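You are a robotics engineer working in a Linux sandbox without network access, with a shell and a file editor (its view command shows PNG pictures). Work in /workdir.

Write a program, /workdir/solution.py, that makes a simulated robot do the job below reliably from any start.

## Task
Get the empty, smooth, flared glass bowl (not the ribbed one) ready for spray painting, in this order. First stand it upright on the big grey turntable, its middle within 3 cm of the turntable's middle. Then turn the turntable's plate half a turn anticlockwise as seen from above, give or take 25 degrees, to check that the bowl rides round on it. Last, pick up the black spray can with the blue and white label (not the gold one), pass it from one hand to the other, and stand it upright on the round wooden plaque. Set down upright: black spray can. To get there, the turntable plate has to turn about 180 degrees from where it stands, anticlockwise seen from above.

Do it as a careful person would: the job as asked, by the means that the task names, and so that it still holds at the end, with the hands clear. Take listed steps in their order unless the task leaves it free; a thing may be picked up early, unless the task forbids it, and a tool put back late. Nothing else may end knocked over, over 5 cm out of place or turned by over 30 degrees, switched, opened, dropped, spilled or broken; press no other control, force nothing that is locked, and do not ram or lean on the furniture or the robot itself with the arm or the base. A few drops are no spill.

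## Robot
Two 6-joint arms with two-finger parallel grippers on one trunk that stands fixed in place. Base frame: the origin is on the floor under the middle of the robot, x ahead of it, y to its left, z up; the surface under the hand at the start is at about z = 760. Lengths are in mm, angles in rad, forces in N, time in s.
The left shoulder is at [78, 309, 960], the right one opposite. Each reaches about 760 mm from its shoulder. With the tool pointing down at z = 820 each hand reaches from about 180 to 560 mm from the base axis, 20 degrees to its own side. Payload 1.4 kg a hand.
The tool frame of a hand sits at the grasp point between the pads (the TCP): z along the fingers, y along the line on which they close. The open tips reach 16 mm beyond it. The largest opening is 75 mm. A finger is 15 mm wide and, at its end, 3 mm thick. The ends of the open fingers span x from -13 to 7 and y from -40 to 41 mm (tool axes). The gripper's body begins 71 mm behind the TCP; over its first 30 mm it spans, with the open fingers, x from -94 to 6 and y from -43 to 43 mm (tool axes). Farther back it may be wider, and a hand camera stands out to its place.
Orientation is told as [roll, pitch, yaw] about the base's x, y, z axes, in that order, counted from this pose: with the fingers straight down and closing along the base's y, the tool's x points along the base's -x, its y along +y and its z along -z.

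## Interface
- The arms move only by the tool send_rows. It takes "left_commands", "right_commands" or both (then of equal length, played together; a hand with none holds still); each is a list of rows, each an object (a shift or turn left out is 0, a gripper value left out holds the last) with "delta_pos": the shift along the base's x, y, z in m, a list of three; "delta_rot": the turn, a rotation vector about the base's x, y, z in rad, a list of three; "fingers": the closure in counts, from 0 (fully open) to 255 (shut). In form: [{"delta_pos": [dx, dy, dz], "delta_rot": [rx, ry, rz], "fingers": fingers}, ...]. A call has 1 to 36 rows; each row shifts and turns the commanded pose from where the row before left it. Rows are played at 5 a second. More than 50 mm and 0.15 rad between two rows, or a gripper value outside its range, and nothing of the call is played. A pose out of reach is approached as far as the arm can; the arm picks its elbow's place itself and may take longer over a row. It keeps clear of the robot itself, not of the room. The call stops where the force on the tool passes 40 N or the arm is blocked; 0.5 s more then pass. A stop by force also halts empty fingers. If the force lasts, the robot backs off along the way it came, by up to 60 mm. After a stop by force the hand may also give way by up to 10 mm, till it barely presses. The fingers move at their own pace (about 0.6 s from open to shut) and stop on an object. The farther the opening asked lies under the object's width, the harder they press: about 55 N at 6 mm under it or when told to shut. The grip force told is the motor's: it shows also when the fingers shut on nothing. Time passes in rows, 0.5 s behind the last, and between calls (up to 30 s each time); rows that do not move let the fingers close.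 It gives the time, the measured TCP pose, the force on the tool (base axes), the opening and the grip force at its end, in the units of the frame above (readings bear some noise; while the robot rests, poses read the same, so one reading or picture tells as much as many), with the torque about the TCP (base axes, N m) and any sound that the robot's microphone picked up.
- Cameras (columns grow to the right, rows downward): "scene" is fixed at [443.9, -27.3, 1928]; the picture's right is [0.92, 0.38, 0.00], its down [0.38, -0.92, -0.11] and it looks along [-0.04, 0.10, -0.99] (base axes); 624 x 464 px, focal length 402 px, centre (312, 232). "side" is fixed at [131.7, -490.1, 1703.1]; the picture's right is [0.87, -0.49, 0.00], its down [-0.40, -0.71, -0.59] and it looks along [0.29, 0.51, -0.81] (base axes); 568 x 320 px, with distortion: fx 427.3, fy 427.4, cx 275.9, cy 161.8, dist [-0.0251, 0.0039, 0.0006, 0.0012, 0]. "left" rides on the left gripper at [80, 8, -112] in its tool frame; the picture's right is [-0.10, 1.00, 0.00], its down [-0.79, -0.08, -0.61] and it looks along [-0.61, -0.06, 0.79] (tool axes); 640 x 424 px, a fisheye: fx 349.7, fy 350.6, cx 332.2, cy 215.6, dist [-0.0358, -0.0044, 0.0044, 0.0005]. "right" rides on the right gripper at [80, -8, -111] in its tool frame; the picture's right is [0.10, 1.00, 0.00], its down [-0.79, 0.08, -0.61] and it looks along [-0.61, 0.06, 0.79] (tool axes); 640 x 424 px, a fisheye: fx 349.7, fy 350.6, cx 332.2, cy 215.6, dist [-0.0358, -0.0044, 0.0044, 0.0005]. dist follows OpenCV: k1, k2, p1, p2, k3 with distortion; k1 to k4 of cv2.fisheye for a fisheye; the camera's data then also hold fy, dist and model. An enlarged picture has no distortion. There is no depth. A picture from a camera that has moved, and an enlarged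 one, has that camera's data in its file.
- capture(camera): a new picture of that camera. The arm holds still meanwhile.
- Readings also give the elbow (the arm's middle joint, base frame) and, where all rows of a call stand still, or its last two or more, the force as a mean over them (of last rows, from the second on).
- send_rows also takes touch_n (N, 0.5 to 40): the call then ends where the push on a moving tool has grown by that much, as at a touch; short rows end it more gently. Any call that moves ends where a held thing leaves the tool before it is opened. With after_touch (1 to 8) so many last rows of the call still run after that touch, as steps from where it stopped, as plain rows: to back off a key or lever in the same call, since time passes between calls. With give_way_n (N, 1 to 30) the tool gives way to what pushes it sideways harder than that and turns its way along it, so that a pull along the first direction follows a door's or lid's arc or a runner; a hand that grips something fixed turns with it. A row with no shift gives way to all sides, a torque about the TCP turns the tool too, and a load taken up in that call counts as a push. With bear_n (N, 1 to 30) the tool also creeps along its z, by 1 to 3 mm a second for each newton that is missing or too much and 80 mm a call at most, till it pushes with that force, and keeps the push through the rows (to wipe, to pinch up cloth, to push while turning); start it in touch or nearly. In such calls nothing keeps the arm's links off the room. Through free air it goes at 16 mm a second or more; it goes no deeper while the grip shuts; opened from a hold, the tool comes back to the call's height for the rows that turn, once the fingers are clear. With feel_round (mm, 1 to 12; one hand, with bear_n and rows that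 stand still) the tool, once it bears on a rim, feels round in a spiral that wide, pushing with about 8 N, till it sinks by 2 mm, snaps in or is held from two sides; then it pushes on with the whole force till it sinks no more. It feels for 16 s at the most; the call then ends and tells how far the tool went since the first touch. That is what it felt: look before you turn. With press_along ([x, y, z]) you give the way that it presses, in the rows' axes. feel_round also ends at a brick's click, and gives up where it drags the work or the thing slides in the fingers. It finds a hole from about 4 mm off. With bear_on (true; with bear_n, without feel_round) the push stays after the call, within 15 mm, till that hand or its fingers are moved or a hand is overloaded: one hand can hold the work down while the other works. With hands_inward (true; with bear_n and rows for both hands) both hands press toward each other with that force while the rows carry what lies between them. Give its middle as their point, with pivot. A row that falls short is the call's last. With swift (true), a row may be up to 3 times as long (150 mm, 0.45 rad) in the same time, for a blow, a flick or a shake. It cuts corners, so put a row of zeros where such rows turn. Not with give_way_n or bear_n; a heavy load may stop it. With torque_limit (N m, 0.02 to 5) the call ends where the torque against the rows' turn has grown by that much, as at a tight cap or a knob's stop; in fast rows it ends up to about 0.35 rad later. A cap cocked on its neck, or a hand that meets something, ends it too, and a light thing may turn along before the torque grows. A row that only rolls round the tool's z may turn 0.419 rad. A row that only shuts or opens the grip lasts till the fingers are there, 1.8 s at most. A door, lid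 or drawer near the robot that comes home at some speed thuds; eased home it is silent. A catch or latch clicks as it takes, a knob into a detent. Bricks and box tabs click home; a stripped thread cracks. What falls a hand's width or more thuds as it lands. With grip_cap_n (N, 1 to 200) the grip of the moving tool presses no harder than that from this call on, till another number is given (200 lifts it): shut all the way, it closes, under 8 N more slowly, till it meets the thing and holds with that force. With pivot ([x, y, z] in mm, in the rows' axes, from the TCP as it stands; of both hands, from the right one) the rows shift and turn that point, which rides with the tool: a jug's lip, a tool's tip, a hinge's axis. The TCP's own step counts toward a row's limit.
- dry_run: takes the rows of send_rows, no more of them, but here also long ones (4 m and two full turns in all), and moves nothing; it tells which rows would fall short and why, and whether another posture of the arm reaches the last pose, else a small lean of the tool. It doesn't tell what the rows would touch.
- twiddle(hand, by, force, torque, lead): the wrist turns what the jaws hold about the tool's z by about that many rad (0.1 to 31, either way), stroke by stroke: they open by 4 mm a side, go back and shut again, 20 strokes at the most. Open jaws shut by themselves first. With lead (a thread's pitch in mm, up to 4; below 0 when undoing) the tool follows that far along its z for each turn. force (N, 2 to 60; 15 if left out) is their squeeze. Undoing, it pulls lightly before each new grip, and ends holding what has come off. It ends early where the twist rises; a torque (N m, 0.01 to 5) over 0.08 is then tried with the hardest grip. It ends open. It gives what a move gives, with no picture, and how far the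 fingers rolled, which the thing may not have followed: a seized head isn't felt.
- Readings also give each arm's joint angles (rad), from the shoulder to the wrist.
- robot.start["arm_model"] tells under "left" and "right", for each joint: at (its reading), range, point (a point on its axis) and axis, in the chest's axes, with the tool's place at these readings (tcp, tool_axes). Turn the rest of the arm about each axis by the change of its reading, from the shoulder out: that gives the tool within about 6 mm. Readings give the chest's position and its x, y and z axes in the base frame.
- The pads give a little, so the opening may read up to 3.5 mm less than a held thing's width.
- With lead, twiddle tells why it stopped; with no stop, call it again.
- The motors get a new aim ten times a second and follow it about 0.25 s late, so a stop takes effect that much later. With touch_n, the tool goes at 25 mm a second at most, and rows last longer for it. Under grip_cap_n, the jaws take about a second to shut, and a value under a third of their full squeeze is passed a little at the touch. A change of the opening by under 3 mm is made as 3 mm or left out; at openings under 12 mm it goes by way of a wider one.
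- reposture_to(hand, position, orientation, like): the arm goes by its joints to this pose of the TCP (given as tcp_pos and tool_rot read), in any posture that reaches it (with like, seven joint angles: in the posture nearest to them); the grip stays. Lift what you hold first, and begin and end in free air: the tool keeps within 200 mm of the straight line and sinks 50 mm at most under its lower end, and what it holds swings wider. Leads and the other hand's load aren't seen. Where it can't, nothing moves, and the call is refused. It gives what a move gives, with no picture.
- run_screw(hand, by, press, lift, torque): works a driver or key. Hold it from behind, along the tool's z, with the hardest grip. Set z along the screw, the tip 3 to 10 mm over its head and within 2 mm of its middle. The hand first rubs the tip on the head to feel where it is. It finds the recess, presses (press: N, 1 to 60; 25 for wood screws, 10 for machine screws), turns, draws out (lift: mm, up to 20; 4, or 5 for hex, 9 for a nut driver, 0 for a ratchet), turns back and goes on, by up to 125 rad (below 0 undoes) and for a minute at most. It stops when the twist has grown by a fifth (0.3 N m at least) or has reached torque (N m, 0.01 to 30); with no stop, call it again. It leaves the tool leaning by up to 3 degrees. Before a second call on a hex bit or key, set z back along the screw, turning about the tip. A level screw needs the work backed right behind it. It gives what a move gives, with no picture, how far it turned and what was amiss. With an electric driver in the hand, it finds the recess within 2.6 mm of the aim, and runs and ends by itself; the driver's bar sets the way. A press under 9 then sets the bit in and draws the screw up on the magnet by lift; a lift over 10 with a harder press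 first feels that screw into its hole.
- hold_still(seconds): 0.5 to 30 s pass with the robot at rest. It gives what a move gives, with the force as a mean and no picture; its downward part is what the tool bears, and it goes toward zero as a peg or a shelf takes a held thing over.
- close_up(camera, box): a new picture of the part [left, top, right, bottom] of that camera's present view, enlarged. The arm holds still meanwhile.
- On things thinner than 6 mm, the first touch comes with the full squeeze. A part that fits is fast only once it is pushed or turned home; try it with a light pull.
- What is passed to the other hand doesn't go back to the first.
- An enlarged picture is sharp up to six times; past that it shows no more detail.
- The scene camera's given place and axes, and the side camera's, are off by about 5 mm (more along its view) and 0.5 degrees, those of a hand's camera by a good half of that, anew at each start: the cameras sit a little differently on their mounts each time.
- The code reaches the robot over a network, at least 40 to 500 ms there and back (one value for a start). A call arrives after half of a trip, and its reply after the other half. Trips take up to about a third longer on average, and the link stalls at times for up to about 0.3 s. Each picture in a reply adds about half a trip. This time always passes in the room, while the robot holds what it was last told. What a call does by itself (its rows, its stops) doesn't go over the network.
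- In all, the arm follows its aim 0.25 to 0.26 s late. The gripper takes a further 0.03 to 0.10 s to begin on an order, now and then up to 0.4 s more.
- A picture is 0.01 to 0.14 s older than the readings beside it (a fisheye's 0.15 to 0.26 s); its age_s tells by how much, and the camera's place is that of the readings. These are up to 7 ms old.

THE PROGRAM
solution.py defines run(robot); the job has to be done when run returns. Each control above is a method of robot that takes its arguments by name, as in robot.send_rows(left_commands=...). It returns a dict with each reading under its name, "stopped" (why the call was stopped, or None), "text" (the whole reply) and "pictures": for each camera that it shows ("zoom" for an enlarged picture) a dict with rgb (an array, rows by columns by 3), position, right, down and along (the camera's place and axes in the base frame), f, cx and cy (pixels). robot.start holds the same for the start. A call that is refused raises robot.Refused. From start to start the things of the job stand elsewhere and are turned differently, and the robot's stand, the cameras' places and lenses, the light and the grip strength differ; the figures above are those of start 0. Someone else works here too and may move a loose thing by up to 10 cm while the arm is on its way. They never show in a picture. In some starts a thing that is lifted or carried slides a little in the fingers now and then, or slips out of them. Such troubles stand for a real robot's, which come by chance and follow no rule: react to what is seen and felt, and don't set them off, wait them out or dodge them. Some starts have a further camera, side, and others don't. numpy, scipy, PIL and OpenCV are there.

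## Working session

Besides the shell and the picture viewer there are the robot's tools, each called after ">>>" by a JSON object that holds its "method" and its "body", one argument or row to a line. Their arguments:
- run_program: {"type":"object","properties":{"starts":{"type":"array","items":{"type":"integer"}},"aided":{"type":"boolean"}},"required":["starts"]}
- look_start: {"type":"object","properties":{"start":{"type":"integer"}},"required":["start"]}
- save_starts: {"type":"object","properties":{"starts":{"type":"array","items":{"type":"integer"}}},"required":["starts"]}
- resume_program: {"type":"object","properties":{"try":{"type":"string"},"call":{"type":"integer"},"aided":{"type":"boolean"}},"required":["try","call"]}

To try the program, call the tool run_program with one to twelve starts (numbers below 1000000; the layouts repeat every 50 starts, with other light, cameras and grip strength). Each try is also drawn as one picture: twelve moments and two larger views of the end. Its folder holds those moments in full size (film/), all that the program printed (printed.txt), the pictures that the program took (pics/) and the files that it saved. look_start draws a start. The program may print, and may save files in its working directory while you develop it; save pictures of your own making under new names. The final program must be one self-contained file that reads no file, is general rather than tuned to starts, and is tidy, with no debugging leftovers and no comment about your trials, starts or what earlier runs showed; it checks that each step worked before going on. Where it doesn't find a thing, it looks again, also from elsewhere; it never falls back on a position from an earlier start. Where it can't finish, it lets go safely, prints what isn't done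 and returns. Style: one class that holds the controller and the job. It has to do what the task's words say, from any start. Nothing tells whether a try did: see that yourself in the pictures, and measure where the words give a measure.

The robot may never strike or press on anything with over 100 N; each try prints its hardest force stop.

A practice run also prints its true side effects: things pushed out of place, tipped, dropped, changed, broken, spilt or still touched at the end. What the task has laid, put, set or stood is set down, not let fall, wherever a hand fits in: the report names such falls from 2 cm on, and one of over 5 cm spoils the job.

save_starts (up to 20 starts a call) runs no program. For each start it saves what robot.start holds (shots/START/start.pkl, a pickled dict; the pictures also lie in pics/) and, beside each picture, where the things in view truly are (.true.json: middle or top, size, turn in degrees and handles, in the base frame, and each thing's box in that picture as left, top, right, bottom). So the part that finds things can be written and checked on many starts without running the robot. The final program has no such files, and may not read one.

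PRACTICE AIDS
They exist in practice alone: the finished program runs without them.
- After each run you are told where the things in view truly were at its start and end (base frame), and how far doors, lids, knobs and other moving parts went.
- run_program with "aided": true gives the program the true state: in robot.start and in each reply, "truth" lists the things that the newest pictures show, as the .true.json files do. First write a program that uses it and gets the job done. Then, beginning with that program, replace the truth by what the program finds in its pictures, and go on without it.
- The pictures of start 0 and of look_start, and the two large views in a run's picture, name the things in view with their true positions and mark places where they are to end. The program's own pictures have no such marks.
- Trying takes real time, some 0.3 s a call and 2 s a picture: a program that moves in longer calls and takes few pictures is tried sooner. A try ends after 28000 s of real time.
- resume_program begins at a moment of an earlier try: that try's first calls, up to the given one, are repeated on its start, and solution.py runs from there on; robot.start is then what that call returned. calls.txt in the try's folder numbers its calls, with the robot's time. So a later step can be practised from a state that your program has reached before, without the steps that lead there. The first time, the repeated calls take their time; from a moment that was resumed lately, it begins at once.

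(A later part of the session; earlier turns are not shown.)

>>> {"method": "run_program", "body": {
  "starts": [102,108,116,118,119,120,121,122,123,124,125,126],
  "aided": true
}}

```text
start 102: the program ran to its end; ended at 339 s after 183 calls; force stops 0; side effects: none; picture: runs/027_start102/film.png
truly, at the start (base frame, mm): flared bowl middle [613.0, 127.0, 807.0], turned -82.0 degrees; turntable top [578.0, -142.0, 786.0], turned -90.0 degrees; turntable plate middle [578.0, -142.0, 782.0], turned to 0.0 degrees (shut 0.0, open 360.0); black spray paint can middle [411.0, 218.0, 873.0], turned 124.0 degrees; round wooden plaque middle [395.0, 69.0, 766.0], turned -3.0 degrees; black can trigger middle [428.0, 193.0, 960.0], turned to -0.0 degrees (shut 0.0, open 17.0); ribbed bowl middle [588.0, 402.0, 804.0], turned -90.0 degrees
truly, at the end (base frame, mm): flared bowl middle [573.0, -138.0, 833.0], turned 86.0 degrees; turntable top [578.0, -142.0, 786.0], turned 81.0 degrees; turntable plate middle [578.0, -142.0, 782.0], turned to 171.5 degrees (shut 0.0, open 360.0); black spray paint can middle [387.0, 66.0, 885.0], turned 89.0 degrees; round wooden plaque middle [395.0, 69.0, 766.0], turned -3.0 degrees
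truly, parts that move: turntable plate turns from 0 (shut) to 360 (open) degrees: 0 at the start, -0.1 to 172.1 on the way, 171.5 at the end; black can trigger turns from 0 (shut) to 17 (open) degrees: -0 at the start, -0 to -0 on the way, -0 at the end; wire stand turns from 0 (shut) to 60 (open) degrees: -0 at the start, -0 to -0 on the way, -0 at the end; glue gun trigger turns from 0 (shut) to 18 (open) degrees: -0 at the start, -0 to -0 on the way, -0 at the end; loaded glue stick slides from 0 (shut) to 100 (open) mm: 30 at the start, 30 to 30 on the way, 30 at the end; outlet switch turns from -14 (shut) to 14 (open) degrees: 14 at the start, 14 to 14 on the way, 14 at the end
Done.

start 108: the program ran to its end; ended at 409 s after 209 calls; force stops 0; side effects: none; picture: runs/027_start108/film.png
truly, at the start (base frame, mm): flared bowl middle [629.0, 114.0, 807.0], turned -8.0 degrees; turntable top [628.0, -192.0, 786.0], turned -90.0 degrees; turntable plate middle [628.0, -192.0, 782.0], turned to 0.0 degrees (shut 0.0, open 360.0); black spray paint can middle [429.0, 242.0, 873.0], turned -120.0 degrees; round wooden plaque middle [392.0, -236.0, 766.0], turned 180.0 degrees; painting turntable middle [628.0, -192.0, 768.0], turned -90.0 degrees; ribbed bowl middle [638.0, 352.0, 804.0], turned -90.0 degrees; bag of wooden balls middle [646.0, 372.0, 776.0], its own corners [[580.0, 330.0, 774.0], [643.0, 295.0, 770.0], [707.0, 403.0, 802.0], [643.0, 439.0, 805.0]], 86% lying open
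truly, at the end (base frame, mm): flared bowl middle [631.0, -191.0, 833.0], turned 174.0 degrees; turntable top [628.0, -192.0, 786.0], turned 92.0 degrees; turntable plate middle [628.0, -192.0, 782.0], turned to 182.2 degrees (shut 0.0, open 360.0); black spray paint can middle [394.0, -228.0, 885.0], turned -135.0 degrees; round wooden plaque middle [392.0, -236.0, 766.0], turned 180.0 degrees; black can trigger middle [416.0, -206.0, 972.0], turned to -0.0 degrees (shut 0.0, open 17.0)
truly, parts that move: turntable plate turns from 0 (shut) to 360 (open) degrees: 0 at the start, -2.3 to 183.1 on the way, 182.2 at the end; black can trigger turns from 0 (shut) to 17 (open) degrees: -0 at the start, -0 to -0 on the way, -0 at the end; outlet switch turns from -14 (shut) to 14 (open) degrees: 14 at the start, 14 to 14 on the way, 14 at the end; wire stand turns from 0 (shut) to 60 (open) degrees: -0 at the start, -0 to -0 on the way, -0 at the end; glue gun trigger turns from 0 (shut) to 18 (open) degrees: -0 at the start, -0 to -0 on the way, -0 at the end; loaded glue stick slides from 0 (shut) to 100 (open) mm: 30 at the start, 30 to 30 on the way, 30 at the end
Done.

start 116: the program ran to its end; ended at 456 s after 255 calls; force stops 0; side effects: none; picture: runs/027_start116/film.png
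truly, at the start (base frame, mm): flared bowl middle [706.0, 71.0, 807.0], turned -88.0 degrees; turntable top [728.0, -242.0, 786.0], turned -90.0 degrees; turntable plate middle [728.0, -242.0, 782.0], turned to 0.0 degrees (shut 0.0, open 360.0); black spray paint can middle [426.0, 194.0, 873.0], turned -51.0 degrees; round wooden plaque middle [484.0, -209.0, 766.0], turned 172.0 degrees
truly, at the end (base frame, mm): flared bowl middle [724.0, -241.0, 833.0], turned 90.0 degrees; turntable top [728.0, -242.0, 786.0], turned 89.0 degrees; turntable plate middle [728.0, -242.0, 782.0], turned to 178.9 degrees (shut 0.0, open 360.0); black spray paint can middle [482.0, -203.0, 885.0], turned -89.0 degrees; round wooden plaque middle [484.0, -209.0, 766.0], turned 172.0 degrees
truly, parts that move: turntable plate turns from 0 (shut) to 360 (open) degrees: 0 at the start, 0 to 179 on the way, 178.9 at the end; black can trigger turns from 0 (shut) to 17 (open) degrees: -0 at the start, -0 to -0 on the way, -0 at the end; outlet switch turns from -14 (shut) to 14 (open) degrees: 14 at the start, 14 to 14 on the way, 14 at the end; wire stand turns from 0 (shut) to 60 (open) degrees: -0 at the start, -0 to -0 on the way, -0 at the end; loaded glue stick slides from 0 (shut) to 100 (open) mm: 30 at the start, 30 to 30 on the way, 30 at the end; glue gun trigger turns from 0 (shut) to 18 (open) degrees: -0 at the start, -0 to -0 on the way, -0 at the end
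Done.

start 118: the program ran to its end; ended at 465 s after 259 calls; force stops 0; side effects: none; picture: runs/027_start118/film.png
truly, at the start (base frame, mm): flared bowl middle [587.0, 60.0, 807.0], turned -8.0 degrees; turntable top [628.0, -242.0, 786.0], turned -90.0 degrees; turntable plate middle [628.0, -242.0, 782.0], turned to 0.0 degrees (shut 0.0, open 360.0); black spray paint can middle [382.0, 77.0, 873.0], turned 129.0 degrees; round wooden plaque middle [423.0, -135.0, 766.0], turned -22.0 degrees; black can trigger middle [401.0, 53.0, 960.0], turned to -0.0 degrees (shut 0.0, open 17.0); ribbed bowl middle [638.0, 302.0, 804.0], turned -90.0 degrees; bag of wooden balls middle [646.0, 322.0, 776.0], its own corners [[580.0, 280.0, 774.0], [643.0, 245.0, 770.0], [707.0, 353.0, 802.0], [643.0, 389.0, 805.0]], 86% lying open
truly, at the end (base frame, mm): flared bowl middle [625.0, -238.0, 833.0], turned 153.0 degrees; turntable top [628.0, -242.0, 786.0], turned 89.0 degrees; turntable plate middle [628.0, -242.0, 782.0], turned to 178.6 degrees (shut 0.0, open 360.0); black spray paint can middle [412.0, -135.0, 885.0], turned 166.0 degrees; round wooden plaque middle [423.0, -135.0, 766.0], turned -22.0 degrees
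truly, parts that move: turntable plate turns from 0 (shut) to 360 (open) degrees: 0 at the start, 0 to 180.3 on the way, 178.6 at the end; black can trigger turns from 0 (shut) to 17 (open) degrees: -0 at the start, -0 to -0 on the way, -0 at the end; wire stand turns from 0 (shut) to 60 (open) degrees: -0 at the start, -0 to -0 on the way, -0 at the end; glue gun trigger turns from 0 (shut) to 18 (open) degrees: -0 at the start, -0 to -0 on the way, -0 at the end; loaded glue stick slides from 0 (shut) to 100 (open) mm: 30 at the start, 30 to 30 on the way, 30 at the end; outlet switch turns from -14 (shut) to 14 (open) degrees: 14 at the start, 14 to 14 on the way, 14 at the end
Done.

start 119: the program ran to its end; ended at 455 s after 253 calls; force stops 0; side effects: none; picture: runs/027_start119/film.png
truly, at the start (base frame, mm): flared bowl middle [690.0, -2.0, 807.0], turned -176.0 degrees; turntable top [678.0, -292.0, 786.0], turned -90.0 degrees; turntable plate middle [678.0, -292.0, 782.0], turned to 0.0 degrees (shut 0.0, open 360.0); black spray paint can middle [457.0, 208.0, 873.0], turned -162.0 degrees; round wooden plaque middle [426.0, -315.0, 766.0], turned 48.0 degrees; black can trigger middle [486.0, 217.0, 960.0], turned to -0.0 degrees (shut 0.0, open 17.0); painting turntable middle [678.0, -292.0, 768.0], turned -90.0 degrees
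truly, at the end (base frame, mm): flared bowl middle [688.0, -294.0, 833.0], turned 12.0 degrees; turntable top [678.0, -292.0, 786.0], turned 90.0 degrees; turntable plate middle [678.0, -292.0, 782.0], turned to 179.7 degrees (shut 0.0, open 360.0); black spray paint can middle [424.0, -312.0, 885.0], turned 90.0 degrees; round wooden plaque middle [426.0, -315.0, 766.0], turned 48.0 degrees; black can trigger middle [424.0, -343.0, 972.0], turned to -0.0 degrees (shut 0.0, open 17.0)
truly, parts that move: turntable plate turns from 0 (shut) to 360 (open) degrees: 0 at the start, 0 to 179.7 on the way, 179.7 at the end; black can trigger turns from 0 (shut) to 17 (open) degrees: -0 at the start, -0 to -0 on the way, -0 at the end; outlet switch turns from -14 (shut) to 14 (open) degrees: 14 at the start, 14 to 14 on the way, 14 at the end; wire stand turns from 0 (shut) to 60 (open) degrees: -0 at the start, -0 to -0 on the way, -0 at the end; glue gun trigger turns from 0 (shut) to 18 (open) degrees: -0 at the start, -0 to -0 on the way, -0 at the end; loaded glue stick slides from 0 (shut) to 100 (open) mm: 30 at the start, 30 to 30 on the way, 30 at the end
Setback: the right arm was stopped: stopped in row 10 (right hand): the held thing left the tool; the commanded pose is now the measured one.
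Done.

start 120: the program ran to its end; ended at 803 s after 516 calls; force stops 0; side effects: none; picture: runs/027_start120/film.png
truly, at the start (base frame, mm): flared bowl middle [672.0, 20.0, 807.0], turned 11.0 degrees; turntable top [678.0, -192.0, 786.0], turned -90.0 degrees; turntable plate middle [678.0, -192.0, 782.0], turned to 0.0 degrees (shut 0.0, open 360.0); black spray paint can middle [384.0, 286.0, 873.0], turned -44.0 degrees; round wooden plaque middle [419.0, -210.0, 766.0], turned 33.0 degrees; black can trigger middle [362.0, 307.0, 960.0], turned to -0.0 degrees (shut 0.0, open 17.0)
truly, at the end (base frame, mm): flared bowl middle [683.0, -192.0, 833.0], turned -167.0 degrees; turntable top [678.0, -192.0, 786.0], turned 91.0 degrees; turntable plate middle [678.0, -192.0, 782.0], turned to 181.5 degrees (shut 0.0, open 360.0); black spray paint can middle [418.0, -210.0, 885.0], turned -44.0 degrees; round wooden plaque middle [418.0, -210.0, 766.0], turned 33.0 degrees; black can trigger middle [396.0, -188.0, 972.0], turned to -0.0 degrees (shut 0.0, open 17.0)
truly, parts that move: turntable plate turns from 0 (shut) to 360 (open) degrees: 0 at the start, -1.5 to 182.1 on the way, 181.5 at the end; black can trigger turns from 0 (shut) to 17 (open) degrees: -0 at the start, -0 to -0 on the way, -0 at the end; wire stand turns from 0 (shut) to 60 (open) degrees: -0 at the start, -0 to -0 on the way, -0 at the end; outlet switch turns from -14 (shut) to 14 (open) degrees: 14 at the start, 14 to 14 on the way, 14 at the end; glue gun trigger turns from 0 (shut) to 18 (open) degrees: -0 at the start, -0 to -0 on the way, -0 at the end; loaded glue stick slides from 0 (shut) to 100 (open) mm: 30 at the start, 30 to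 30 on the way, 30 at the end
Done.

start 121: the program ran to its end; ended at 369 s after 199 calls; force stops 0; side effects: none; picture: runs/027_start121/film.png
truly, at the start (base frame, mm): flared bowl middle [568.0, 187.0, 807.0], turned -87.0 degrees; turntable top [578.0, -142.0, 786.0], turned -90.0 degrees; turntable plate middle [578.0, -142.0, 782.0], turned to 0.0 degrees (shut 0.0, open 360.0); black spray paint can middle [392.0, 199.0, 873.0], turned 159.0 degrees; round wooden plaque middle [324.0, 53.0, 766.0], turned 152.0 degrees; black can trigger middle [421.0, 188.0, 960.0], turned to -0.0 degrees (shut 0.0, open 17.0); ribbed bowl middle [588.0, 402.0, 804.0], turned -90.0 degrees; bag of wooden balls middle [596.0, 422.0, 776.0], its own corners [[530.0, 380.0, 774.0], [593.0, 345.0, 770.0], [657.0, 453.0, 802.0], [593.0, 489.0, 805.0]], 86% lying open
truly, at the end (base frame, mm): flared bowl middle [573.0, -130.0, 833.0], turned 68.0 degrees; turntable top [578.0, -142.0, 786.0], turned 92.0 degrees; turntable plate middle [578.0, -142.0, 782.0], turned to 182.1 degrees (shut 0.0, open 360.0); black spray paint can middle [333.0, 46.0, 885.0], turned 123.0 degrees; round wooden plaque middle [324.0, 53.0, 766.0], turned 152.0 degrees
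truly, parts that move: turntable plate turns from 0 (shut) to 360 (open) degrees: 0 at the start, -4.8 to 182.1 on the way, 182.1 at the end; black can trigger turns from 0 (shut) to 17 (open) degrees: -0 at the start, -0 to -0 on the way, -0 at the end; outlet switch turns from -14 (shut) to 14 (open) degrees: 14 at the start, 14 to 14 on the way, 14 at the end; loaded glue stick slides from 0 (shut) to 100 (open) mm: 30 at the start, 30 to 30 on the way, 30 at the end; wire stand turns from 0 (shut) to 60 (open) degrees: -0 at the start, -0 to -0 on the way, -0 at the end; glue gun trigger turns from 0 (shut) to 18 (open) degrees: -0 at the start, -0 to -0 on the way, -0 at the end; desk fan speed dial turns from 0 (shut) to 120 (open) degrees: 0 at the start, 0 to 0 on the way, 0 at the end
Done.

start 122: the program ran to its end; ended at 442 s after 251 calls; force stops 0; side effects: none; picture: runs/027_start122/film.png
truly, at the start (base frame, mm): flared bowl middle [631.0, 90.0, 807.0], turned 108.0 degrees; turntable top [628.0, -142.0, 786.0], turned -90.0 degrees; turntable plate middle [628.0, -142.0, 782.0], turned to 0.0 degrees (shut 0.0, open 360.0); black spray paint can middle [458.0, 262.0, 873.0], turned 115.0 degrees; round wooden plaque middle [392.0, 87.0, 766.0], turned -17.0 degrees; black can trigger middle [471.0, 234.0, 960.0], turned to -0.0 degrees (shut 0.0, open 17.0)
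truly, at the end (base frame, mm): flared bowl middle [635.0, -141.0, 833.0], turned -73.0 degrees; turntable top [628.0, -142.0, 786.0], turned 89.0 degrees; turntable plate middle [628.0, -142.0, 782.0], turned to 179.4 degrees (shut 0.0, open 360.0); black spray paint can middle [392.0, 87.0, 885.0], turned 75.0 degrees; round wooden plaque middle [392.0, 87.0, 766.0], turned -17.0 degrees
truly, parts that move: turntable plate turns from 0 (shut) to 360 (open) degrees: 0 at the start, -0.7 to 179.7 on the way, 179.4 at the end; black can trigger turns from 0 (shut) to 17 (open) degrees: -0 at the start, -0 to -0 on the way, -0 at the end; wire stand turns from 0 (shut) to 60 (open) degrees: -0 at the start, -0 to -0 on the way, -0 at the end; glue gun trigger turns from 0 (shut) to 18 (open) degrees: -0 at the start, -0 to -0 on the way, -0 at the end; loaded glue stick slides from 0 (shut) to 100 (open) mm: 30 at the start, 30 to 30 on the way, 30 at the end; outlet switch turns from -14 (shut) to 14 (open) degrees: 14 at the start, 14 to 14 on the way, 14 at the end
Setback: the right arm was stopped: stopped in row 4 (right hand): the arm was blocked; the commanded pose is now the measured one.
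Done.

start 123: the program ran to its end; ended at 360 s after 208 calls; force stops 0; side effects: none; picture: runs/027_start123/film.png
truly, at the start (base frame, mm): flared bowl middle [673.0, 60.0, 807.0], turned 177.0 degrees; turntable top [628.0, -192.0, 786.0], turned -90.0 degrees; turntable plate middle [628.0, -192.0, 782.0], turned to 0.0 degrees (shut 0.0, open 360.0); black spray paint can middle [457.0, 193.0, 873.0], turned -71.0 degrees; round wooden plaque middle [397.0, -105.0, 766.0], turned 147.0 degrees; black can trigger middle [447.0, 222.0, 960.0], turned to -0.0 degrees (shut 0.0, open 17.0)
truly, at the end (base frame, mm): flared bowl middle [630.0, -190.0, 833.0], turned 0.0 degrees; turntable top [628.0, -192.0, 786.0], turned 92.0 degrees; turntable plate middle [628.0, -192.0, 782.0], turned to 182.3 degrees (shut 0.0, open 360.0); black spray paint can middle [397.0, -106.0, 885.0], turned -74.0 degrees; round wooden plaque middle [397.0, -105.0, 766.0], turned 147.0 degrees
truly, parts that move: turntable plate turns from 0 (shut) to 360 (open) degrees: 0 at the start, 0 to 182.3 on the way, 182.3 at the end; black can trigger turns from 0 (shut) to 17 (open) degrees: -0 at the start, -0 to -0 on the way, -0 at the end; outlet switch turns from -14 (shut) to 14 (open) degrees: 14 at the start, 14 to 14 on the way, 14 at the end; wire stand turns from 0 (shut) to 60 (open) degrees: -0 at the start, -0 to -0 on the way, -0 at the end; glue gun trigger turns from 0 (shut) to 18 (open) degrees: -0 at the start, -0 to -0 on the way, -0 at the end; loaded glue stick slides from 0 (shut) to 100 (open) mm: 30 at the start, 30 to 30 on the way, 30 at the end
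Done.

start 124: the program ran to its end; ended at 404 s after 208 calls; force stops 0; side effects: none; picture: runs/027_start124/film.png
truly, at the start (base frame, mm): flared bowl middle [671.0, 82.0, 807.0], turned -88.0 degrees; turntable top [628.0, -142.0, 786.0], turned -90.0 degrees; turntable plate middle [628.0, -142.0, 782.0], turned to 0.0 degrees (shut 0.0, open 360.0); black spray paint can middle [417.0, 246.0, 873.0], turned -139.0 degrees; round wooden plaque middle [348.0, 79.0, 766.0], turned -87.0 degrees
truly, at the end (base frame, mm): flared bowl middle [629.0, -139.0, 833.0], turned 92.0 degrees; turntable top [628.0, -142.0, 786.0], turned 90.0 degrees; turntable plate middle [628.0, -142.0, 782.0], turned to 180.0 degrees (shut 0.0, open 360.0); black spray paint can middle [354.0, 83.0, 885.0], turned -149.0 degrees; round wooden plaque middle [348.0, 79.0, 766.0], turned -87.0 degrees
truly, parts that move: turntable plate turns from 0 (shut) to 360 (open) degrees: 0 at the start, -2.9 to 181.7 on the way, 180 at the end; black can trigger turns from 0 (shut) to 17 (open) degrees: -0 at the start, -0 to -0 on the way, -0 at the end; loaded glue stick slides from 0 (shut) to 100 (open) mm: 30 at the start, 30 to 30 on the way, 30 at the end; wire stand turns from 0 (shut) to 60 (open) degrees: -0 at the start, -0 to -0 on the way, -0 at the end; glue gun trigger turns from 0 (shut) to 18 (open) degrees: -0 at the start, -0 to -0 on the way, -0 at the end; outlet switch turns from -14 (shut) to 14 (open) degrees: 14 at the start, 14 to 14 on the way, 14 at the end
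Done.

start 125: the program ran to its end; ended at 433 s after 240 calls; force stops 0; side effects: none; picture: runs/027_start125/film.png
truly, at the start (base frame, mm): flared bowl middle [658.0, 83.0, 807.0], turned 174.0 degrees; turntable top [628.0, -242.0, 786.0], turned -90.0 degrees; turntable plate middle [628.0, -242.0, 782.0], turned to 0.0 degrees (shut 0.0, open 360.0); black spray paint can middle [467.0, -15.0, 873.0], turned 16.0 degrees; round wooden plaque middle [375.0, -220.0, 766.0], turned 78.0 degrees; black can trigger middle [437.0, -24.0, 960.0], turned to -0.0 degrees (shut 0.0, open 17.0); ribbed bowl middle [638.0, 302.0, 804.0], turned -90.0 degrees; bag of wooden balls middle [646.0, 322.0, 776.0], its own corners [[580.0, 280.0, 774.0], [643.0, 245.0, 770.0], [707.0, 353.0, 802.0], [643.0, 389.0, 805.0]], 86% lying open
truly, at the end (base frame, mm): flared bowl middle [631.0, -241.0, 833.0], turned -38.0 degrees; turntable top [628.0, -242.0, 786.0], turned 90.0 degrees; turntable plate middle [628.0, -242.0, 782.0], turned to 179.9 degrees (shut 0.0, open 360.0); black spray paint can middle [378.0, -211.0, 885.0], turned -88.0 degrees; round wooden plaque middle [375.0, -220.0, 766.0], turned 78.0 degrees
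truly, parts that move: turntable plate turns from 0 (shut) to 360 (open) degrees: 0 at the start, -0.7 to 180 on the way, 179.9 at the end; black can trigger turns from 0 (shut) to 17 (open) degrees: -0 at the start, -0 to -0 on the way, -0 at the end; wire stand turns from 0 (shut) to 60 (open) degrees: -0 at the start, -0 to -0 on the way, -0 at the end; glue gun trigger turns from 0 (shut) to 18 (open) degrees: -0 at the start, -0 to -0 on the way, -0 at the end; loaded glue stick slides from 0 (shut) to 100 (open) mm: 30 at the start, 30 to 30 on the way, 30 at the end; outlet switch turns from -14 (shut) to 14 (open) degrees: 14 at the start, 14 to 14 on the way, 14 at the end
Done.

start 126: the program ran to its end; ended at 375 s after 199 calls; force stops 0; side effects: none; picture: runs/027_start126/film.png
truly, at the start (base frame, mm): flared bowl middle [589.0, 162.0, 807.0], turned 77.0 degrees; turntable top [628.0, -142.0, 786.0], turned -90.0 degrees; turntable plate middle [628.0, -142.0, 782.0], turned to 0.0 degrees (shut 0.0, open 360.0); black spray paint can middle [337.0, 94.0, 873.0], turned -92.0 degrees; round wooden plaque middle [286.0, -73.0, 766.0], turned -91.0 degrees; black can trigger middle [338.0, 125.0, 960.0], turned to -0.0 degrees (shut 0.0, open 17.0); ribbed bowl middle [638.0, 402.0, 804.0], turned -90.0 degrees; bag of wooden balls middle [646.0, 422.0, 776.0], its own corners [[580.0, 380.0, 774.0], [643.0, 345.0, 770.0], [707.0, 453.0, 802.0], [643.0, 489.0, 805.0]], 86% lying open
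truly, at the end (base frame, mm): flared bowl middle [630.0, -142.0, 833.0], turned -89.0 degrees; turntable top [628.0, -142.0, 786.0], turned 89.0 degrees; turntable plate middle [628.0, -142.0, 782.0], turned to 178.8 degrees (shut 0.0, open 360.0); black spray paint can middle [287.0, -74.0, 885.0], turned -90.0 degrees; round wooden plaque middle [286.0, -73.0, 766.0], turned -91.0 degrees
truly, parts that move: turntable plate turns from 0 (shut) to 360 (open) degrees: 0 at the start, -3.3 to 178.8 on the way, 178.8 at the end; black can trigger turns from 0 (shut) to 17 (open) degrees: -0 at the start, -0 to -0 on the way, -0 at the end; wire stand turns from 0 (shut) to 60 (open) degrees: -0 at the start, -0 to -0 on the way, -0 at the end; loaded glue stick slides from 0 (shut) to 100 (open) mm: 30 at the start, 30 to 30 on the way, 30 at the end; glue gun trigger turns from 0 (shut) to 18 (open) degrees: -0 at the start, -0 to -0 on the way, -0 at the end; outlet switch turns from -14 (shut) to 14 (open) degrees: 14 at the start, 14 to 14 on the way, 14 at the end; desk fan vanes turns from 0 (shut) to 180 (open) degrees: 0 at the start, 0 to 0 on the way, 0 at the end
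Done.
```

```bash
cd /workdir; ls; ls runs | tail -15; grep -v '   [lr] ' runs/027_start120/log.txt | head -150
```

```text
dev
pics
runs
shots
solution.py
start0
tmp
026_start113
026_start114
026_start115
027_start102
027_start108
027_start116
027_start118
027_start119
027_start120
027_start121
027_start122
027_start123
027_start124
027_start125
027_start126
#4 t14 SURVEY
#6 t14 INSPECT plate sup 0.84 at [ 681.2 -200.4  786. ] | vs true [ 3.2 -8.4 -0. ] tilt 0.0/None z0
#7 t14 INSPECT can sup 0.81 at [387.  278.1 760. ] | vs true [ 3.  -7.9  0.5] tilt 0.0/0 z760.0 dyaw -0
#8 t14 INSPECT plaque sup 0.89 at [ 422.5 -218.1  760. ] | vs true [ 3.5 -8.1  0. ] tilt 0.0/0 z760.0
#9 t14 INSPECT bowl sup 0.77 at [674.8  13.3 760. ] | vs true [ 2.8 -6.7  0. ] tilt 0.0/0 z760.0
#10 t14 TURN 0.0 true 0.0 left 3
#10 t14 CALIBRATE left
#14 t26 SIGHT left None sup 0.68 change [ 2.6 -5.4 -1.1] [1.3 0.6 0.2] err [ 2.6 -5.4 -1.1] [1.3 0.6 0.2] 
#17 t32 SIGHT left None sup 0.69 change [-0.5 -2.   4.9] [ 0.2  0.3 -0.3] err [ 0.8 -4.8 -2.7] [ 1.   1.3 -0.1] 
#18 t39 CALIBRATE right
#21 t45 SIGHT right None sup 0.73 change [ 3.2 -6.3  0.5] [-1.1 -0.1 -1.2] err [ 2.9 -6.3  0.3] [-1.2  0.1 -1.2] 
#25 t55 SIGHT right None sup 0.69 change [-1.7 -2.8 -3.8] [ 0.5  0.3 -0.3] err [ 1.8 -8.7 -0.5] [-0.3 -0.5 -1.5] 
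#26 t63 PLACE_BOWL
#26 t63 TAKE right bowl [-78.4 -12.7  81. ]z[ 5.9  1.6 -7.9]
#30 t73 SIGHT right bowl sup 0.81 change [-0.6 -1.7 -1.2] [0.2 0.9 0.2] err [ 4.  -9.6 -1.5] [-0.   0.6 -1.3] | vs true [ 2.8 -6.7  0. ] tilt 0.0/0 z760.0
#33 t76 SIGHT right bowl sup 0.82 change [-1.5  1.8  0.2] [0.1 0.  0.2] err [ 2.4 -7.9 -1.3] [ 0.   0.7 -1.1] | vs true [ 2.8 -6.7  0. ] tilt 0.0/0 z760.0
#37 t81 SIGHT right bowl sup 0.81 change [-0.1 -0.5 -0.2] [0.1 0.1 0.1] err [ 1.9 -8.  -1.8] [ 0.   0.7 -1. ] | vs true [ 2.8 -6.7  0. ] tilt 0.0/0 z760.0
#38 t83 LIFT right
#44 t93 LOAD right bowl sup 0.79 change [ 1.2 -0.4  0.4] [ 0.2 -0.7 -0. ] | vs true [ 3.5 -4.3  2.9] tilt 0.3/0 z773.0
#46 t96 DELIVER right plate
#48 t96 INSPECT plate sup 0.75 at [ 681.6 -199.6  786. ] | vs true [ 3.6 -7.6  0. ] tilt 0.0/None z0
#48 t96 BRING right [ 681.2 -200.4  786. ]z[ 0. -0. 10.]
#51 t101 LOAD right bowl sup 0.84 change [ 0.7  0.1 -0.6] [0. 0. 0.] | vs true [ 5.  -6.4  1.3] tilt 0.3/1 z804.0
#54 t105 LOAD right bowl sup 0.90 change [ 0.1 -0.1 -0.4] [-0.   0.1  0. ] | vs true [ 4.3 -7.4  1.1] tilt 1.0/1 z798.0
#57 t110 SIGHT right plate sup 0.71 change [-1.8  0.2 -0.5] [ 0.4 -0.1  0.2] err [ 0.3 -8.2 -2. ] [ 0.1  0.5 -1. ] | vs true [ 3.2 -8.4 -0. ] tilt 0.0/None z0
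#57 t110 SET_DOWN right 
#59 t111 LOAD right bowl sup 0.81 change [-0.  -0.7  0.2] [-0.3 -0.   0. ] | vs true [ 3.3 -7.   0.4] tilt 0.4/1 z799.0
#63 t117 LET_GO right
#63 t117 RELAX right
#64 t119 RELAX right
#69 t133 SURVEY
#71 t133 INSPECT plate sup 0.84 at [ 681.2 -200.7  786. ] | vs true [ 3.2 -8.7 -0. ] tilt 0.0/None z0
#72 t133 INSPECT can sup 0.82 at [387.  278.1 760. ] | vs true [ 3.  -7.9  0.5] tilt 0.0/0 z760.0 dyaw -0
#73 t133 INSPECT plaque sup 0.86 at [ 422.5 -218.1  760. ] | vs true [ 3.5 -8.1  0. ] tilt 0.0/0 z760.0
#74 t133 INSPECT bowl sup 0.88 at [ 676.5 -199.5  786. ] | vs true [ 3.5 -7.5  0. ] tilt 0.0/0 z786.0
#75 t133 TURN 0.0 true -0.2 left 2
#75 t133 TURN_PLATE
#79 t146 SIGHT right plate sup 0.69 change [-0.7 -0.   2.2] [ 0.7 -0.   0.2] err [ 0.8 -9.1  1. ] [ 0.8  0.1 -0.9] | vs true [ 3.2 -8.7 -0. ] tilt 0.0/None z0
#87 t175 SURVEY
#89 t175 INSPECT plate sup 0.80 at [ 681.4 -200.9  786. ] | vs true [ 3.4 -8.9 -0. ] tilt 0.0/None z0
#90 t175 INSPECT can sup 0.81 at [387.  278.1 760. ] | vs true [ 3.  -7.9  0.5] tilt 0.0/0 z760.0 dyaw -0
#91 t175 INSPECT plaque sup 0.86 at [ 422.5 -218.1  760. ] | vs true [ 3.5 -8.1  0. ] tilt 0.0/0 z760.0
#92 t175 INSPECT bowl sup 0.88 at [ 680.4 -204.3  786. ] | vs true [ 3.4 -7.3  0. ] tilt 0.0/0 z786.0
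#93 t175 TURN 75.9 true 75.7 left 2
#93 t175 TURN_PLATE
#98 t191 SIGHT right plate sup 0.76 change [-1.3  1.2 -0.1] [-0.4 -0.   0.2] err [-0.8 -7.5  0.9] [ 0.5  0.1 -0.7] | vs true [ 3.4 -8.9 -0. ] tilt 0.0/None z0
#107 t220 SURVEY
#109 t220 INSPECT plate sup 0.80 at [ 681.2 -200.4  786. ] | vs true [ 3.2 -8.4 -0. ] tilt 0.0/None z0
#110 t220 INSPECT can sup 0.81 at [387.  278.1 760. ] | vs true [ 3.  -7.9  0.5] tilt 0.0/0 z760.0 dyaw -0
#111 t220 INSPECT plaque sup 0.88 at [ 422.5 -218.1  760. ] | vs true [ 3.5 -8.1  0. ] tilt 0.0/0 z760.0
#112 t220 INSPECT bowl sup 0.90 at [ 685.7 -202.   786. ] | vs true [ 3.7 -7.   0. ] tilt 0.0/0 z786.0
#113 t220 TURN 148.4 true 148.6 left 2
#113 t220 TURN_PLATE
#118 t236 SIGHT right plate sup 0.80 change [-0.9  0.   0.4] [ 0.3 -0.  -0.1] err [-0.5 -7.6 -0.6] [ 0.4 -0.2 -1.1] | vs true [ 3.2 -8.4 -0. ] tilt 0.0/None z0
#127 t263 SURVEY
#129 t263 INSPECT plate sup 0.78 at [ 681.1 -200.3  786. ] | vs true [ 3.1 -8.3 -0. ] tilt 0.0/None z0
#130 t263 INSPECT can sup 0.81 at [387.  278.1 760. ] | vs true [ 3.  -7.9  0.5] tilt 0.0/0 z760.0 dyaw -0
#131 t263 INSPECT plaque sup 0.89 at [ 422.5 -218.1  760. ] | vs true [ 3.5 -8.1  0. ] tilt 0.0/0 z760.0
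#132 t263 INSPECT bowl sup 0.88 at [ 686.2 -199.3  786. ] | vs true [ 3.2 -7.3  0. ] tilt 0.0/0 z786.0
#133 t263 TURN 181.1 true 181.5 left 1
#133 t263 MOVE_CAN
#133 t263 TAKE left can [ -2.6   0.  217.5]z[ 5.   0.  -8.7]
#136 t274 SIGHT left can sup 0.86 change [ 0.9 -0.3  1.9] [-0.1 -0.3  0.1] err [ 0.6 -6.7  1.2] [-0.1  1.2 -0. ] | vs true [ 3.  -7.9  0.5] tilt 0.0/0 z760.0 dyaw -0
#139 t278 SIGHT left can sup 0.82 change [ 0.3 -0.1 -0.3] [0.1 0.1 0.1] err [ 0.9 -6.6  1. ] [-0.   1.3  0.1] | vs true [ 3.  -7.9  0.5] tilt 0.0/0 z760.0 dyaw -0
#142 t281 SIGHT left can sup 0.85 change [-0.2  0.4 -0.3] [ 0.2  0.3 -0. ] err [ 0.9 -6.   0.5] [0.2 1.5 0. ] | vs true [ 3.  -7.9  0.5] tilt 0.0/0 z760.0 dyaw -0
#143 t284 LIFT left
#147 t289 LOAD left can sup 0.92 change [ 2.4 -0.6  0.5] [ 0.1 -0.9  0.3] | vs true [ 4.3 -7.9  1.8] tilt 0.8/0 z784.0 dyaw 0
#148 t290 BRING left [390.  85. 760.]z[ 0.  0. 10.]
#151 t294 LOAD left can sup 0.89 change [-3.7  4.4  0.4] [ 1.3  1.1 -0.1] | vs true [ 2.4 -7.   1.6] tilt 1.7/1 z789.0 dyaw -0
#154 t298 LOAD left can sup 0.80 change [-4.6  4.3  0.4] [ 1.2  1.4 -0.1] | vs true [ 1.  -6.   2.4] tilt 2.3/0 z787.0 dyaw 0
#157 t301 LOAD left can sup 0.84 change [ 0.9 -2.7 -0.2] [-0.8 -0.3 -0.1] | vs true [ 1.4 -8.   1.8] tilt 1.0/2 z785.0 dyaw -0
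#157 t301 TAKE right can [ -7.   0. 125.]z[-9.4  0.  -3.4]
#162 t312 SIGHT right can sup 0.76 change [ 1.4 -3.6 -1.9] [ 0.5  0.7 -0.2] err [ 3.4 -9.8 -4.2] [-0.4  1.4 -0.4] | vs true [ 0.4 -7.   1.8] tilt 1.0/3 z786.0 dyaw -0
#166 t317 SIGHT right can sup 0.71 change [-0.7  0.5 -0.3] [-0.2 -0.1  0. ] err [ 2.8 -9.1 -4.5] [-0.7  1.3 -0.4] | vs true [ 0.4 -7.   0.8] tilt 1.0/3 z786.0 dyaw -0
#170 t321 SIGHT right can sup 0.88 change [-0.  -0.7 -0.4] [-0.6  0.1  0.2] err [ 2.7 -9.3 -4.6] [-1.4  1.4 -0.3] | vs true [ 0.4 -7.   0.8] tilt 1.0/3 z786.0 dyaw -0
#181 t343 LOAD right can sup 0.82 change [-0.1 -2.   0.4] [-0.1  0.2  0.1] | vs true [ 1.3 -7.2  2.8] tilt 0.8/2 z787.0 dyaw -1
#181 t343 DELIVER right plaque
#183 t343 INSPECT plaque sup 0.85 at [ 422.5 -218.2  760. ] | vs true [ 3.5 -8.2 -0. ] tilt 0.0/0 z760.0
#183 t343 BRING right [ 422.5 -218.1  772. ]z[ 0.  0. 10.]
#186 t348 LOAD right can sup 0.82 change [ 0.1 -0.3 -0.1] [-0.1 -0.  -0.2] | vs true [ 2.  -7.5  2.4] tilt 1.4/2 z794.0 dyaw -1
#189 t352 LOAD right can sup 0.78 change [-0.   0.5 -0.1] [ 0.2 -0.  -0.3] | vs true [ 1.6 -6.2  1.9] tilt 1.3/3 z796.0 dyaw -2
#192 t356 LOAD right can sup 0.77 change [-0.1  1.4 -0.2] [ 0.5  0.  -0.6] | vs true [ 1.5 -4.7  1.7] tilt 1.2/3 z798.0 dyaw -2
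#195 t360 SIGHT right plaque sup 0.35 REJECTED change [ 0.1 -0.   0.1] [-0. -0. -0.] err [ 1.7 -6.9 -1.8] [-0.3  1.4 -0.4] | vs true [ 3.5 -8.1  0. ] tilt 0.0/0 z760.0
#197 t360 INSPECT plaque sup 0.87 at [ 422.5 -218.1  760. ] | vs true [ 3.5 -8.1  0. ] tilt 0.0/0 z760.0
#197 t360 SET_DOWN right 
#199 t361 LOAD right can sup 0.62 change [2.  2.  0.1] [ 1.1 -0.8  0.4] | vs true [ 2.3 -5.1  0.9] tilt 0.7/3 z803.0 dyaw -2
#202 t368 LET_GO right
#202 t368 RELAX right
#203 t369 RELAX right
#208 t382 SURVEY
#210 t382 INSPECT plate sup 0.78 at [ 681.2 -200.2  786. ] | vs true [ 3.2 -8.2 -0. ] tilt 0.0/None z0
#211 t382 INSPECT can sup 0.34 at [ 418.9 -241.6  772. ] | vs true [9.9 9.4 0.5] tilt 0.0/0 z772.0 dyaw 86
#212 t382 INSPECT can sup 0.75 at [ 412.8 -258.6  772. ] | vs true [ 3.8 -7.6  0.5] tilt 0.0/0 z772.0 dyaw -0
#213 t382 INSPECT plaque sup 0.85 at [ 422.5 -218.1  760. ] | vs true [ 3.5 -8.1  0. ] tilt 0.0/0 z760.0
#214 t382 INSPECT bowl sup 0.90 at [ 686.3 -199.2  786. ] | vs true [ 3.3 -7.2  0. ] tilt 0.0/0 z786.0
#215 t382 TURN 181.1 true 181.5 left 1
#215 t382 MOVE_CAN
#215 t382 TAKE right can [  2.3   0.  220.9]z[ 6.4  0.  -7.7]
#219 t396 SIGHT right can sup 0.70 change [-0.4  1.4  1. ] [ 0.1 -0.4 -0.1] err [ 1.6 -6.8  1.2] [-0.1 -1.2 -1.1] | vs true [ 3.8 -7.6  0.5] tilt 0.0/0 z772.0 dyaw -0
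#223 t401 SIGHT right can sup 0.75 change [-0.5  1.3  0.1] [0.2 0.1 0.1] err [ 1.  -5.7  1.3] [-0.  -1.  -1.1] | vs true [ 3.8 -7.6  0.5] tilt 0.0/0 z772.0 dyaw -0
#228 t406 SIGHT right can sup 0.74 change [ 0.1 -0.4  1.6] [-0.  -0.3  0.1] err [ 0.8 -6.3  2.7] [-0.  -1.2 -1. ] | vs true [ 3.8 -7.6  0.5] tilt 0.0/0 z772.0 dyaw -0
#230 t409 LIFT right
#234 t414 LOAD right can sup 0.71 change [-1.8  1.6  0.9] [0.4 0.3 0.3] | vs true [ 4.1 -7.1  1.5] tilt 1.0/1 z798.0 dyaw 0
#234 t414 DELIVER right plaque
#236 t414 INSPECT plaque sup 0.85 at [ 422.5 -218.2  760. ] | vs true [ 3.5 -8.2  0. ] tilt 0.0/0 z760.0
#236 t414 BRING right [ 422.5 -218.1  772. ]z[ 0.  0. 10.]
#239 t418 SIGHT right plaque sup 0.21 REJECTED change [0.  0.  0.2] [ 0.  0. -0.] err [ 1.1 -6.5  2.1] [ 0.1 -1.1 -1.1] | vs true [ 3.5 -8.1  0. ] tilt 0.0/0 z760.0
#241 t418 INSPECT plaque sup 0.81 at [ 422.5 -218.1  760. ] | vs true [ 3.5 -8.1  0. ] tilt 0.0/0 z760.0
#241 t418 SET_DOWN right 
#243 t420 LOAD right can sup 0.70 change [ 0.2 -0.1  0.2] [-0.  -0.1 -0.1] | vs true [ 3.6 -4.7  1.5] tilt 1.8/2 z802.0 dyaw -0
#245 t425 LET_GO right
#245 t425 RELAX right
#246 t426 RELAX right
#254 t445 SURVEY
#256 t445 INSPECT plate sup 0.81 at [ 681.2 -200.4  786. ] | vs true [ 3.2 -8.4 -0. ] tilt 0.0/None z0
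#257 t445 INSPECT can sup 0.76 at [ 395.6 -207.   772. ] | vs true [ 3.6 -7.   0.5] tilt 0.0/0 z772.0 dyaw -0
#258 t445 INSPECT plaque sup 0.90 at [ 422.3 -218.2  760. ] | vs true [ 3.3 -8.2  0. ] tilt 0.0/0 z760.0
#259 t445 INSPECT bowl sup 0.91 at [ 686.2 -199.2  786. ] | vs true [ 3.2 -7.2  0. ] tilt 0.0/0 z786.0
#260 t445 TURN 181.1 true 181.5 left 1
#260 t445 MOVE_CAN
#260 t445 TAKE right can [  2.3   0.  220.9]z[ 6.4  0.  -7.7]
#264 t458 SIGHT right can sup 0.73 change [-0.4 -1.1 -0.3] [-0.   0.1 -0.1] err [ 1.  -7.5  1.5] [ 0.1 -1.  -1.1] | vs true [ 3.6 -7.   0.5] tilt 0.0/0 z772.0 dyaw -0
#268 t462 SIGHT right can sup 0.75 change [-0.2  0.9 -0.4] [0.1 0.1 0. ] err [ 0.7 -6.5  1.4] [ 0.2 -1.  -1.1] | vs true [ 3.6 -7.   0.5] tilt 0.0/0 z772.0 dyaw -0
#271 t466 SIGHT right can sup 0.76 change [ 0.3 -0.2  0.4] [-0.1 -0.1  0.1] err [ 0.8 -6.8  2. ] [ 0.1 -1.1 -1. ] | vs true [ 3.6 -7.   0.5] tilt 0.0/0 z772.0 dyaw -0
#273 t469 LIFT right
#277 t474 LOAD right can sup 0.59 change [-2.   0.4 -0.5] [-0.   0.1  0.3] | vs true [ 4.  -7.4  0.6] tilt 0.5/0 z800.0 dyaw 0
#277 t474 DELIVER right plaque
#279 t474 INSPECT plaque sup 0.85 at [ 422.3 -218.2  760. ] | vs true [ 3.3 -8.2  0. ] tilt 0.0/0 z760.0
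#279 t474 BRING right [ 422.3 -218.2  772. ]z[ 0.  0. 10.]
#282 t478 SIGHT right plaque sup 0.39 REJECTED change [ 0.  0. -0.] [ 0.  -0.  -0.1] err [ 1.1 -6.8  1.6] [ 0.1 -1.1 -1.1] | vs true [ 3.3 -8.2  0. ] tilt 0.0/0 z760.0
#284 t478 INSPECT plaque sup 0.81 at [ 422.3 -218.2  760. ] | vs true [ 3.3 -8.2  0. ] tilt 0.0/0 z760.0
#284 t478 SET_DOWN right 
#286 t479 LOAD right can sup 0.67 change [-0.8  0.3  1.2] [0.1 0.2 0. ] | vs true [ 4.1 -7.6  1.3] tilt 1.0/1 z806.0 dyaw -1
#289 t486 LET_GO right
#289 t486 RELAX right
#290 t487 RELAX right
#296 t504 SURVEY
#298 t504 INSPECT plate sup 0.80 at [ 681.3 -200.4  786. ] | vs true [ 3.3 -8.4 -0. ] tilt 0.0/None z0
#299 t504 INSPECT can sup 0.74 at [ 403.3 -214.4  772. ] | vs true [ 3.3 -7.4  0.5] tilt 0.0/0 z772.0 dyaw -0
#300 t504 INSPECT plaque sup 0.93 at [ 422.  -218.1  760. ] | vs true [ 4.  -8.1  0. ] tilt 0.0/0 z760.0
#301 t504 INSPECT bowl sup 0.90 at [ 686.3 -199.2  786. ] | vs true [ 3.3 -7.2  0. ] tilt 0.0/0 z786.0
#302 t504 TURN 181.1 true 181.5 left 1
#302 t504 MOVE_CAN
#302 t504 TAKE right can [  2.3   0.  220.9]z[ 6.4  0.  -7.7]
#306 t516 SIGHT right can sup 0.72 change [-0.1 -0.7 -0.2] [-0.  -0.  -0.1] err [ 1.  -7.5  1.4] [ 0.1 -1.1 -1.1] | vs true [ 3.3 -7.4  0.5] tilt 0.0/0 z772.0 dyaw -0
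#309 t520 SIGHT right can sup 0.74 change [ 0.   0.6 -0.3] [0.  0.1 0. ] err [ 0.8 -6.6  1.3] [ 0.2 -1.  -1.1] | vs true [ 3.3 -7.4  0.5] tilt 0.0/0 z772.0 dyaw -0
#313 t525 SIGHT right can sup 0.71 change [ 0.  -0.2  0.2] [-0.1 -0.  -0. ] err [ 0.6 -6.7  1.8] [ 0.1 -1.1 -1. ] | vs true [ 3.3 -7.4  0.5] tilt 0.0/0 z772.0 dyaw -0
#315 t528 LIFT right
#319 t533 LOAD right can sup 0.75 change [-1.6  0.9 -0.6] [0.2 0.3 0. ] | vs true [ 4.5 -7.3  0.1] tilt 0.7/1 z798.0 dyaw -0
#319 t533 DELIVER right plaque
```

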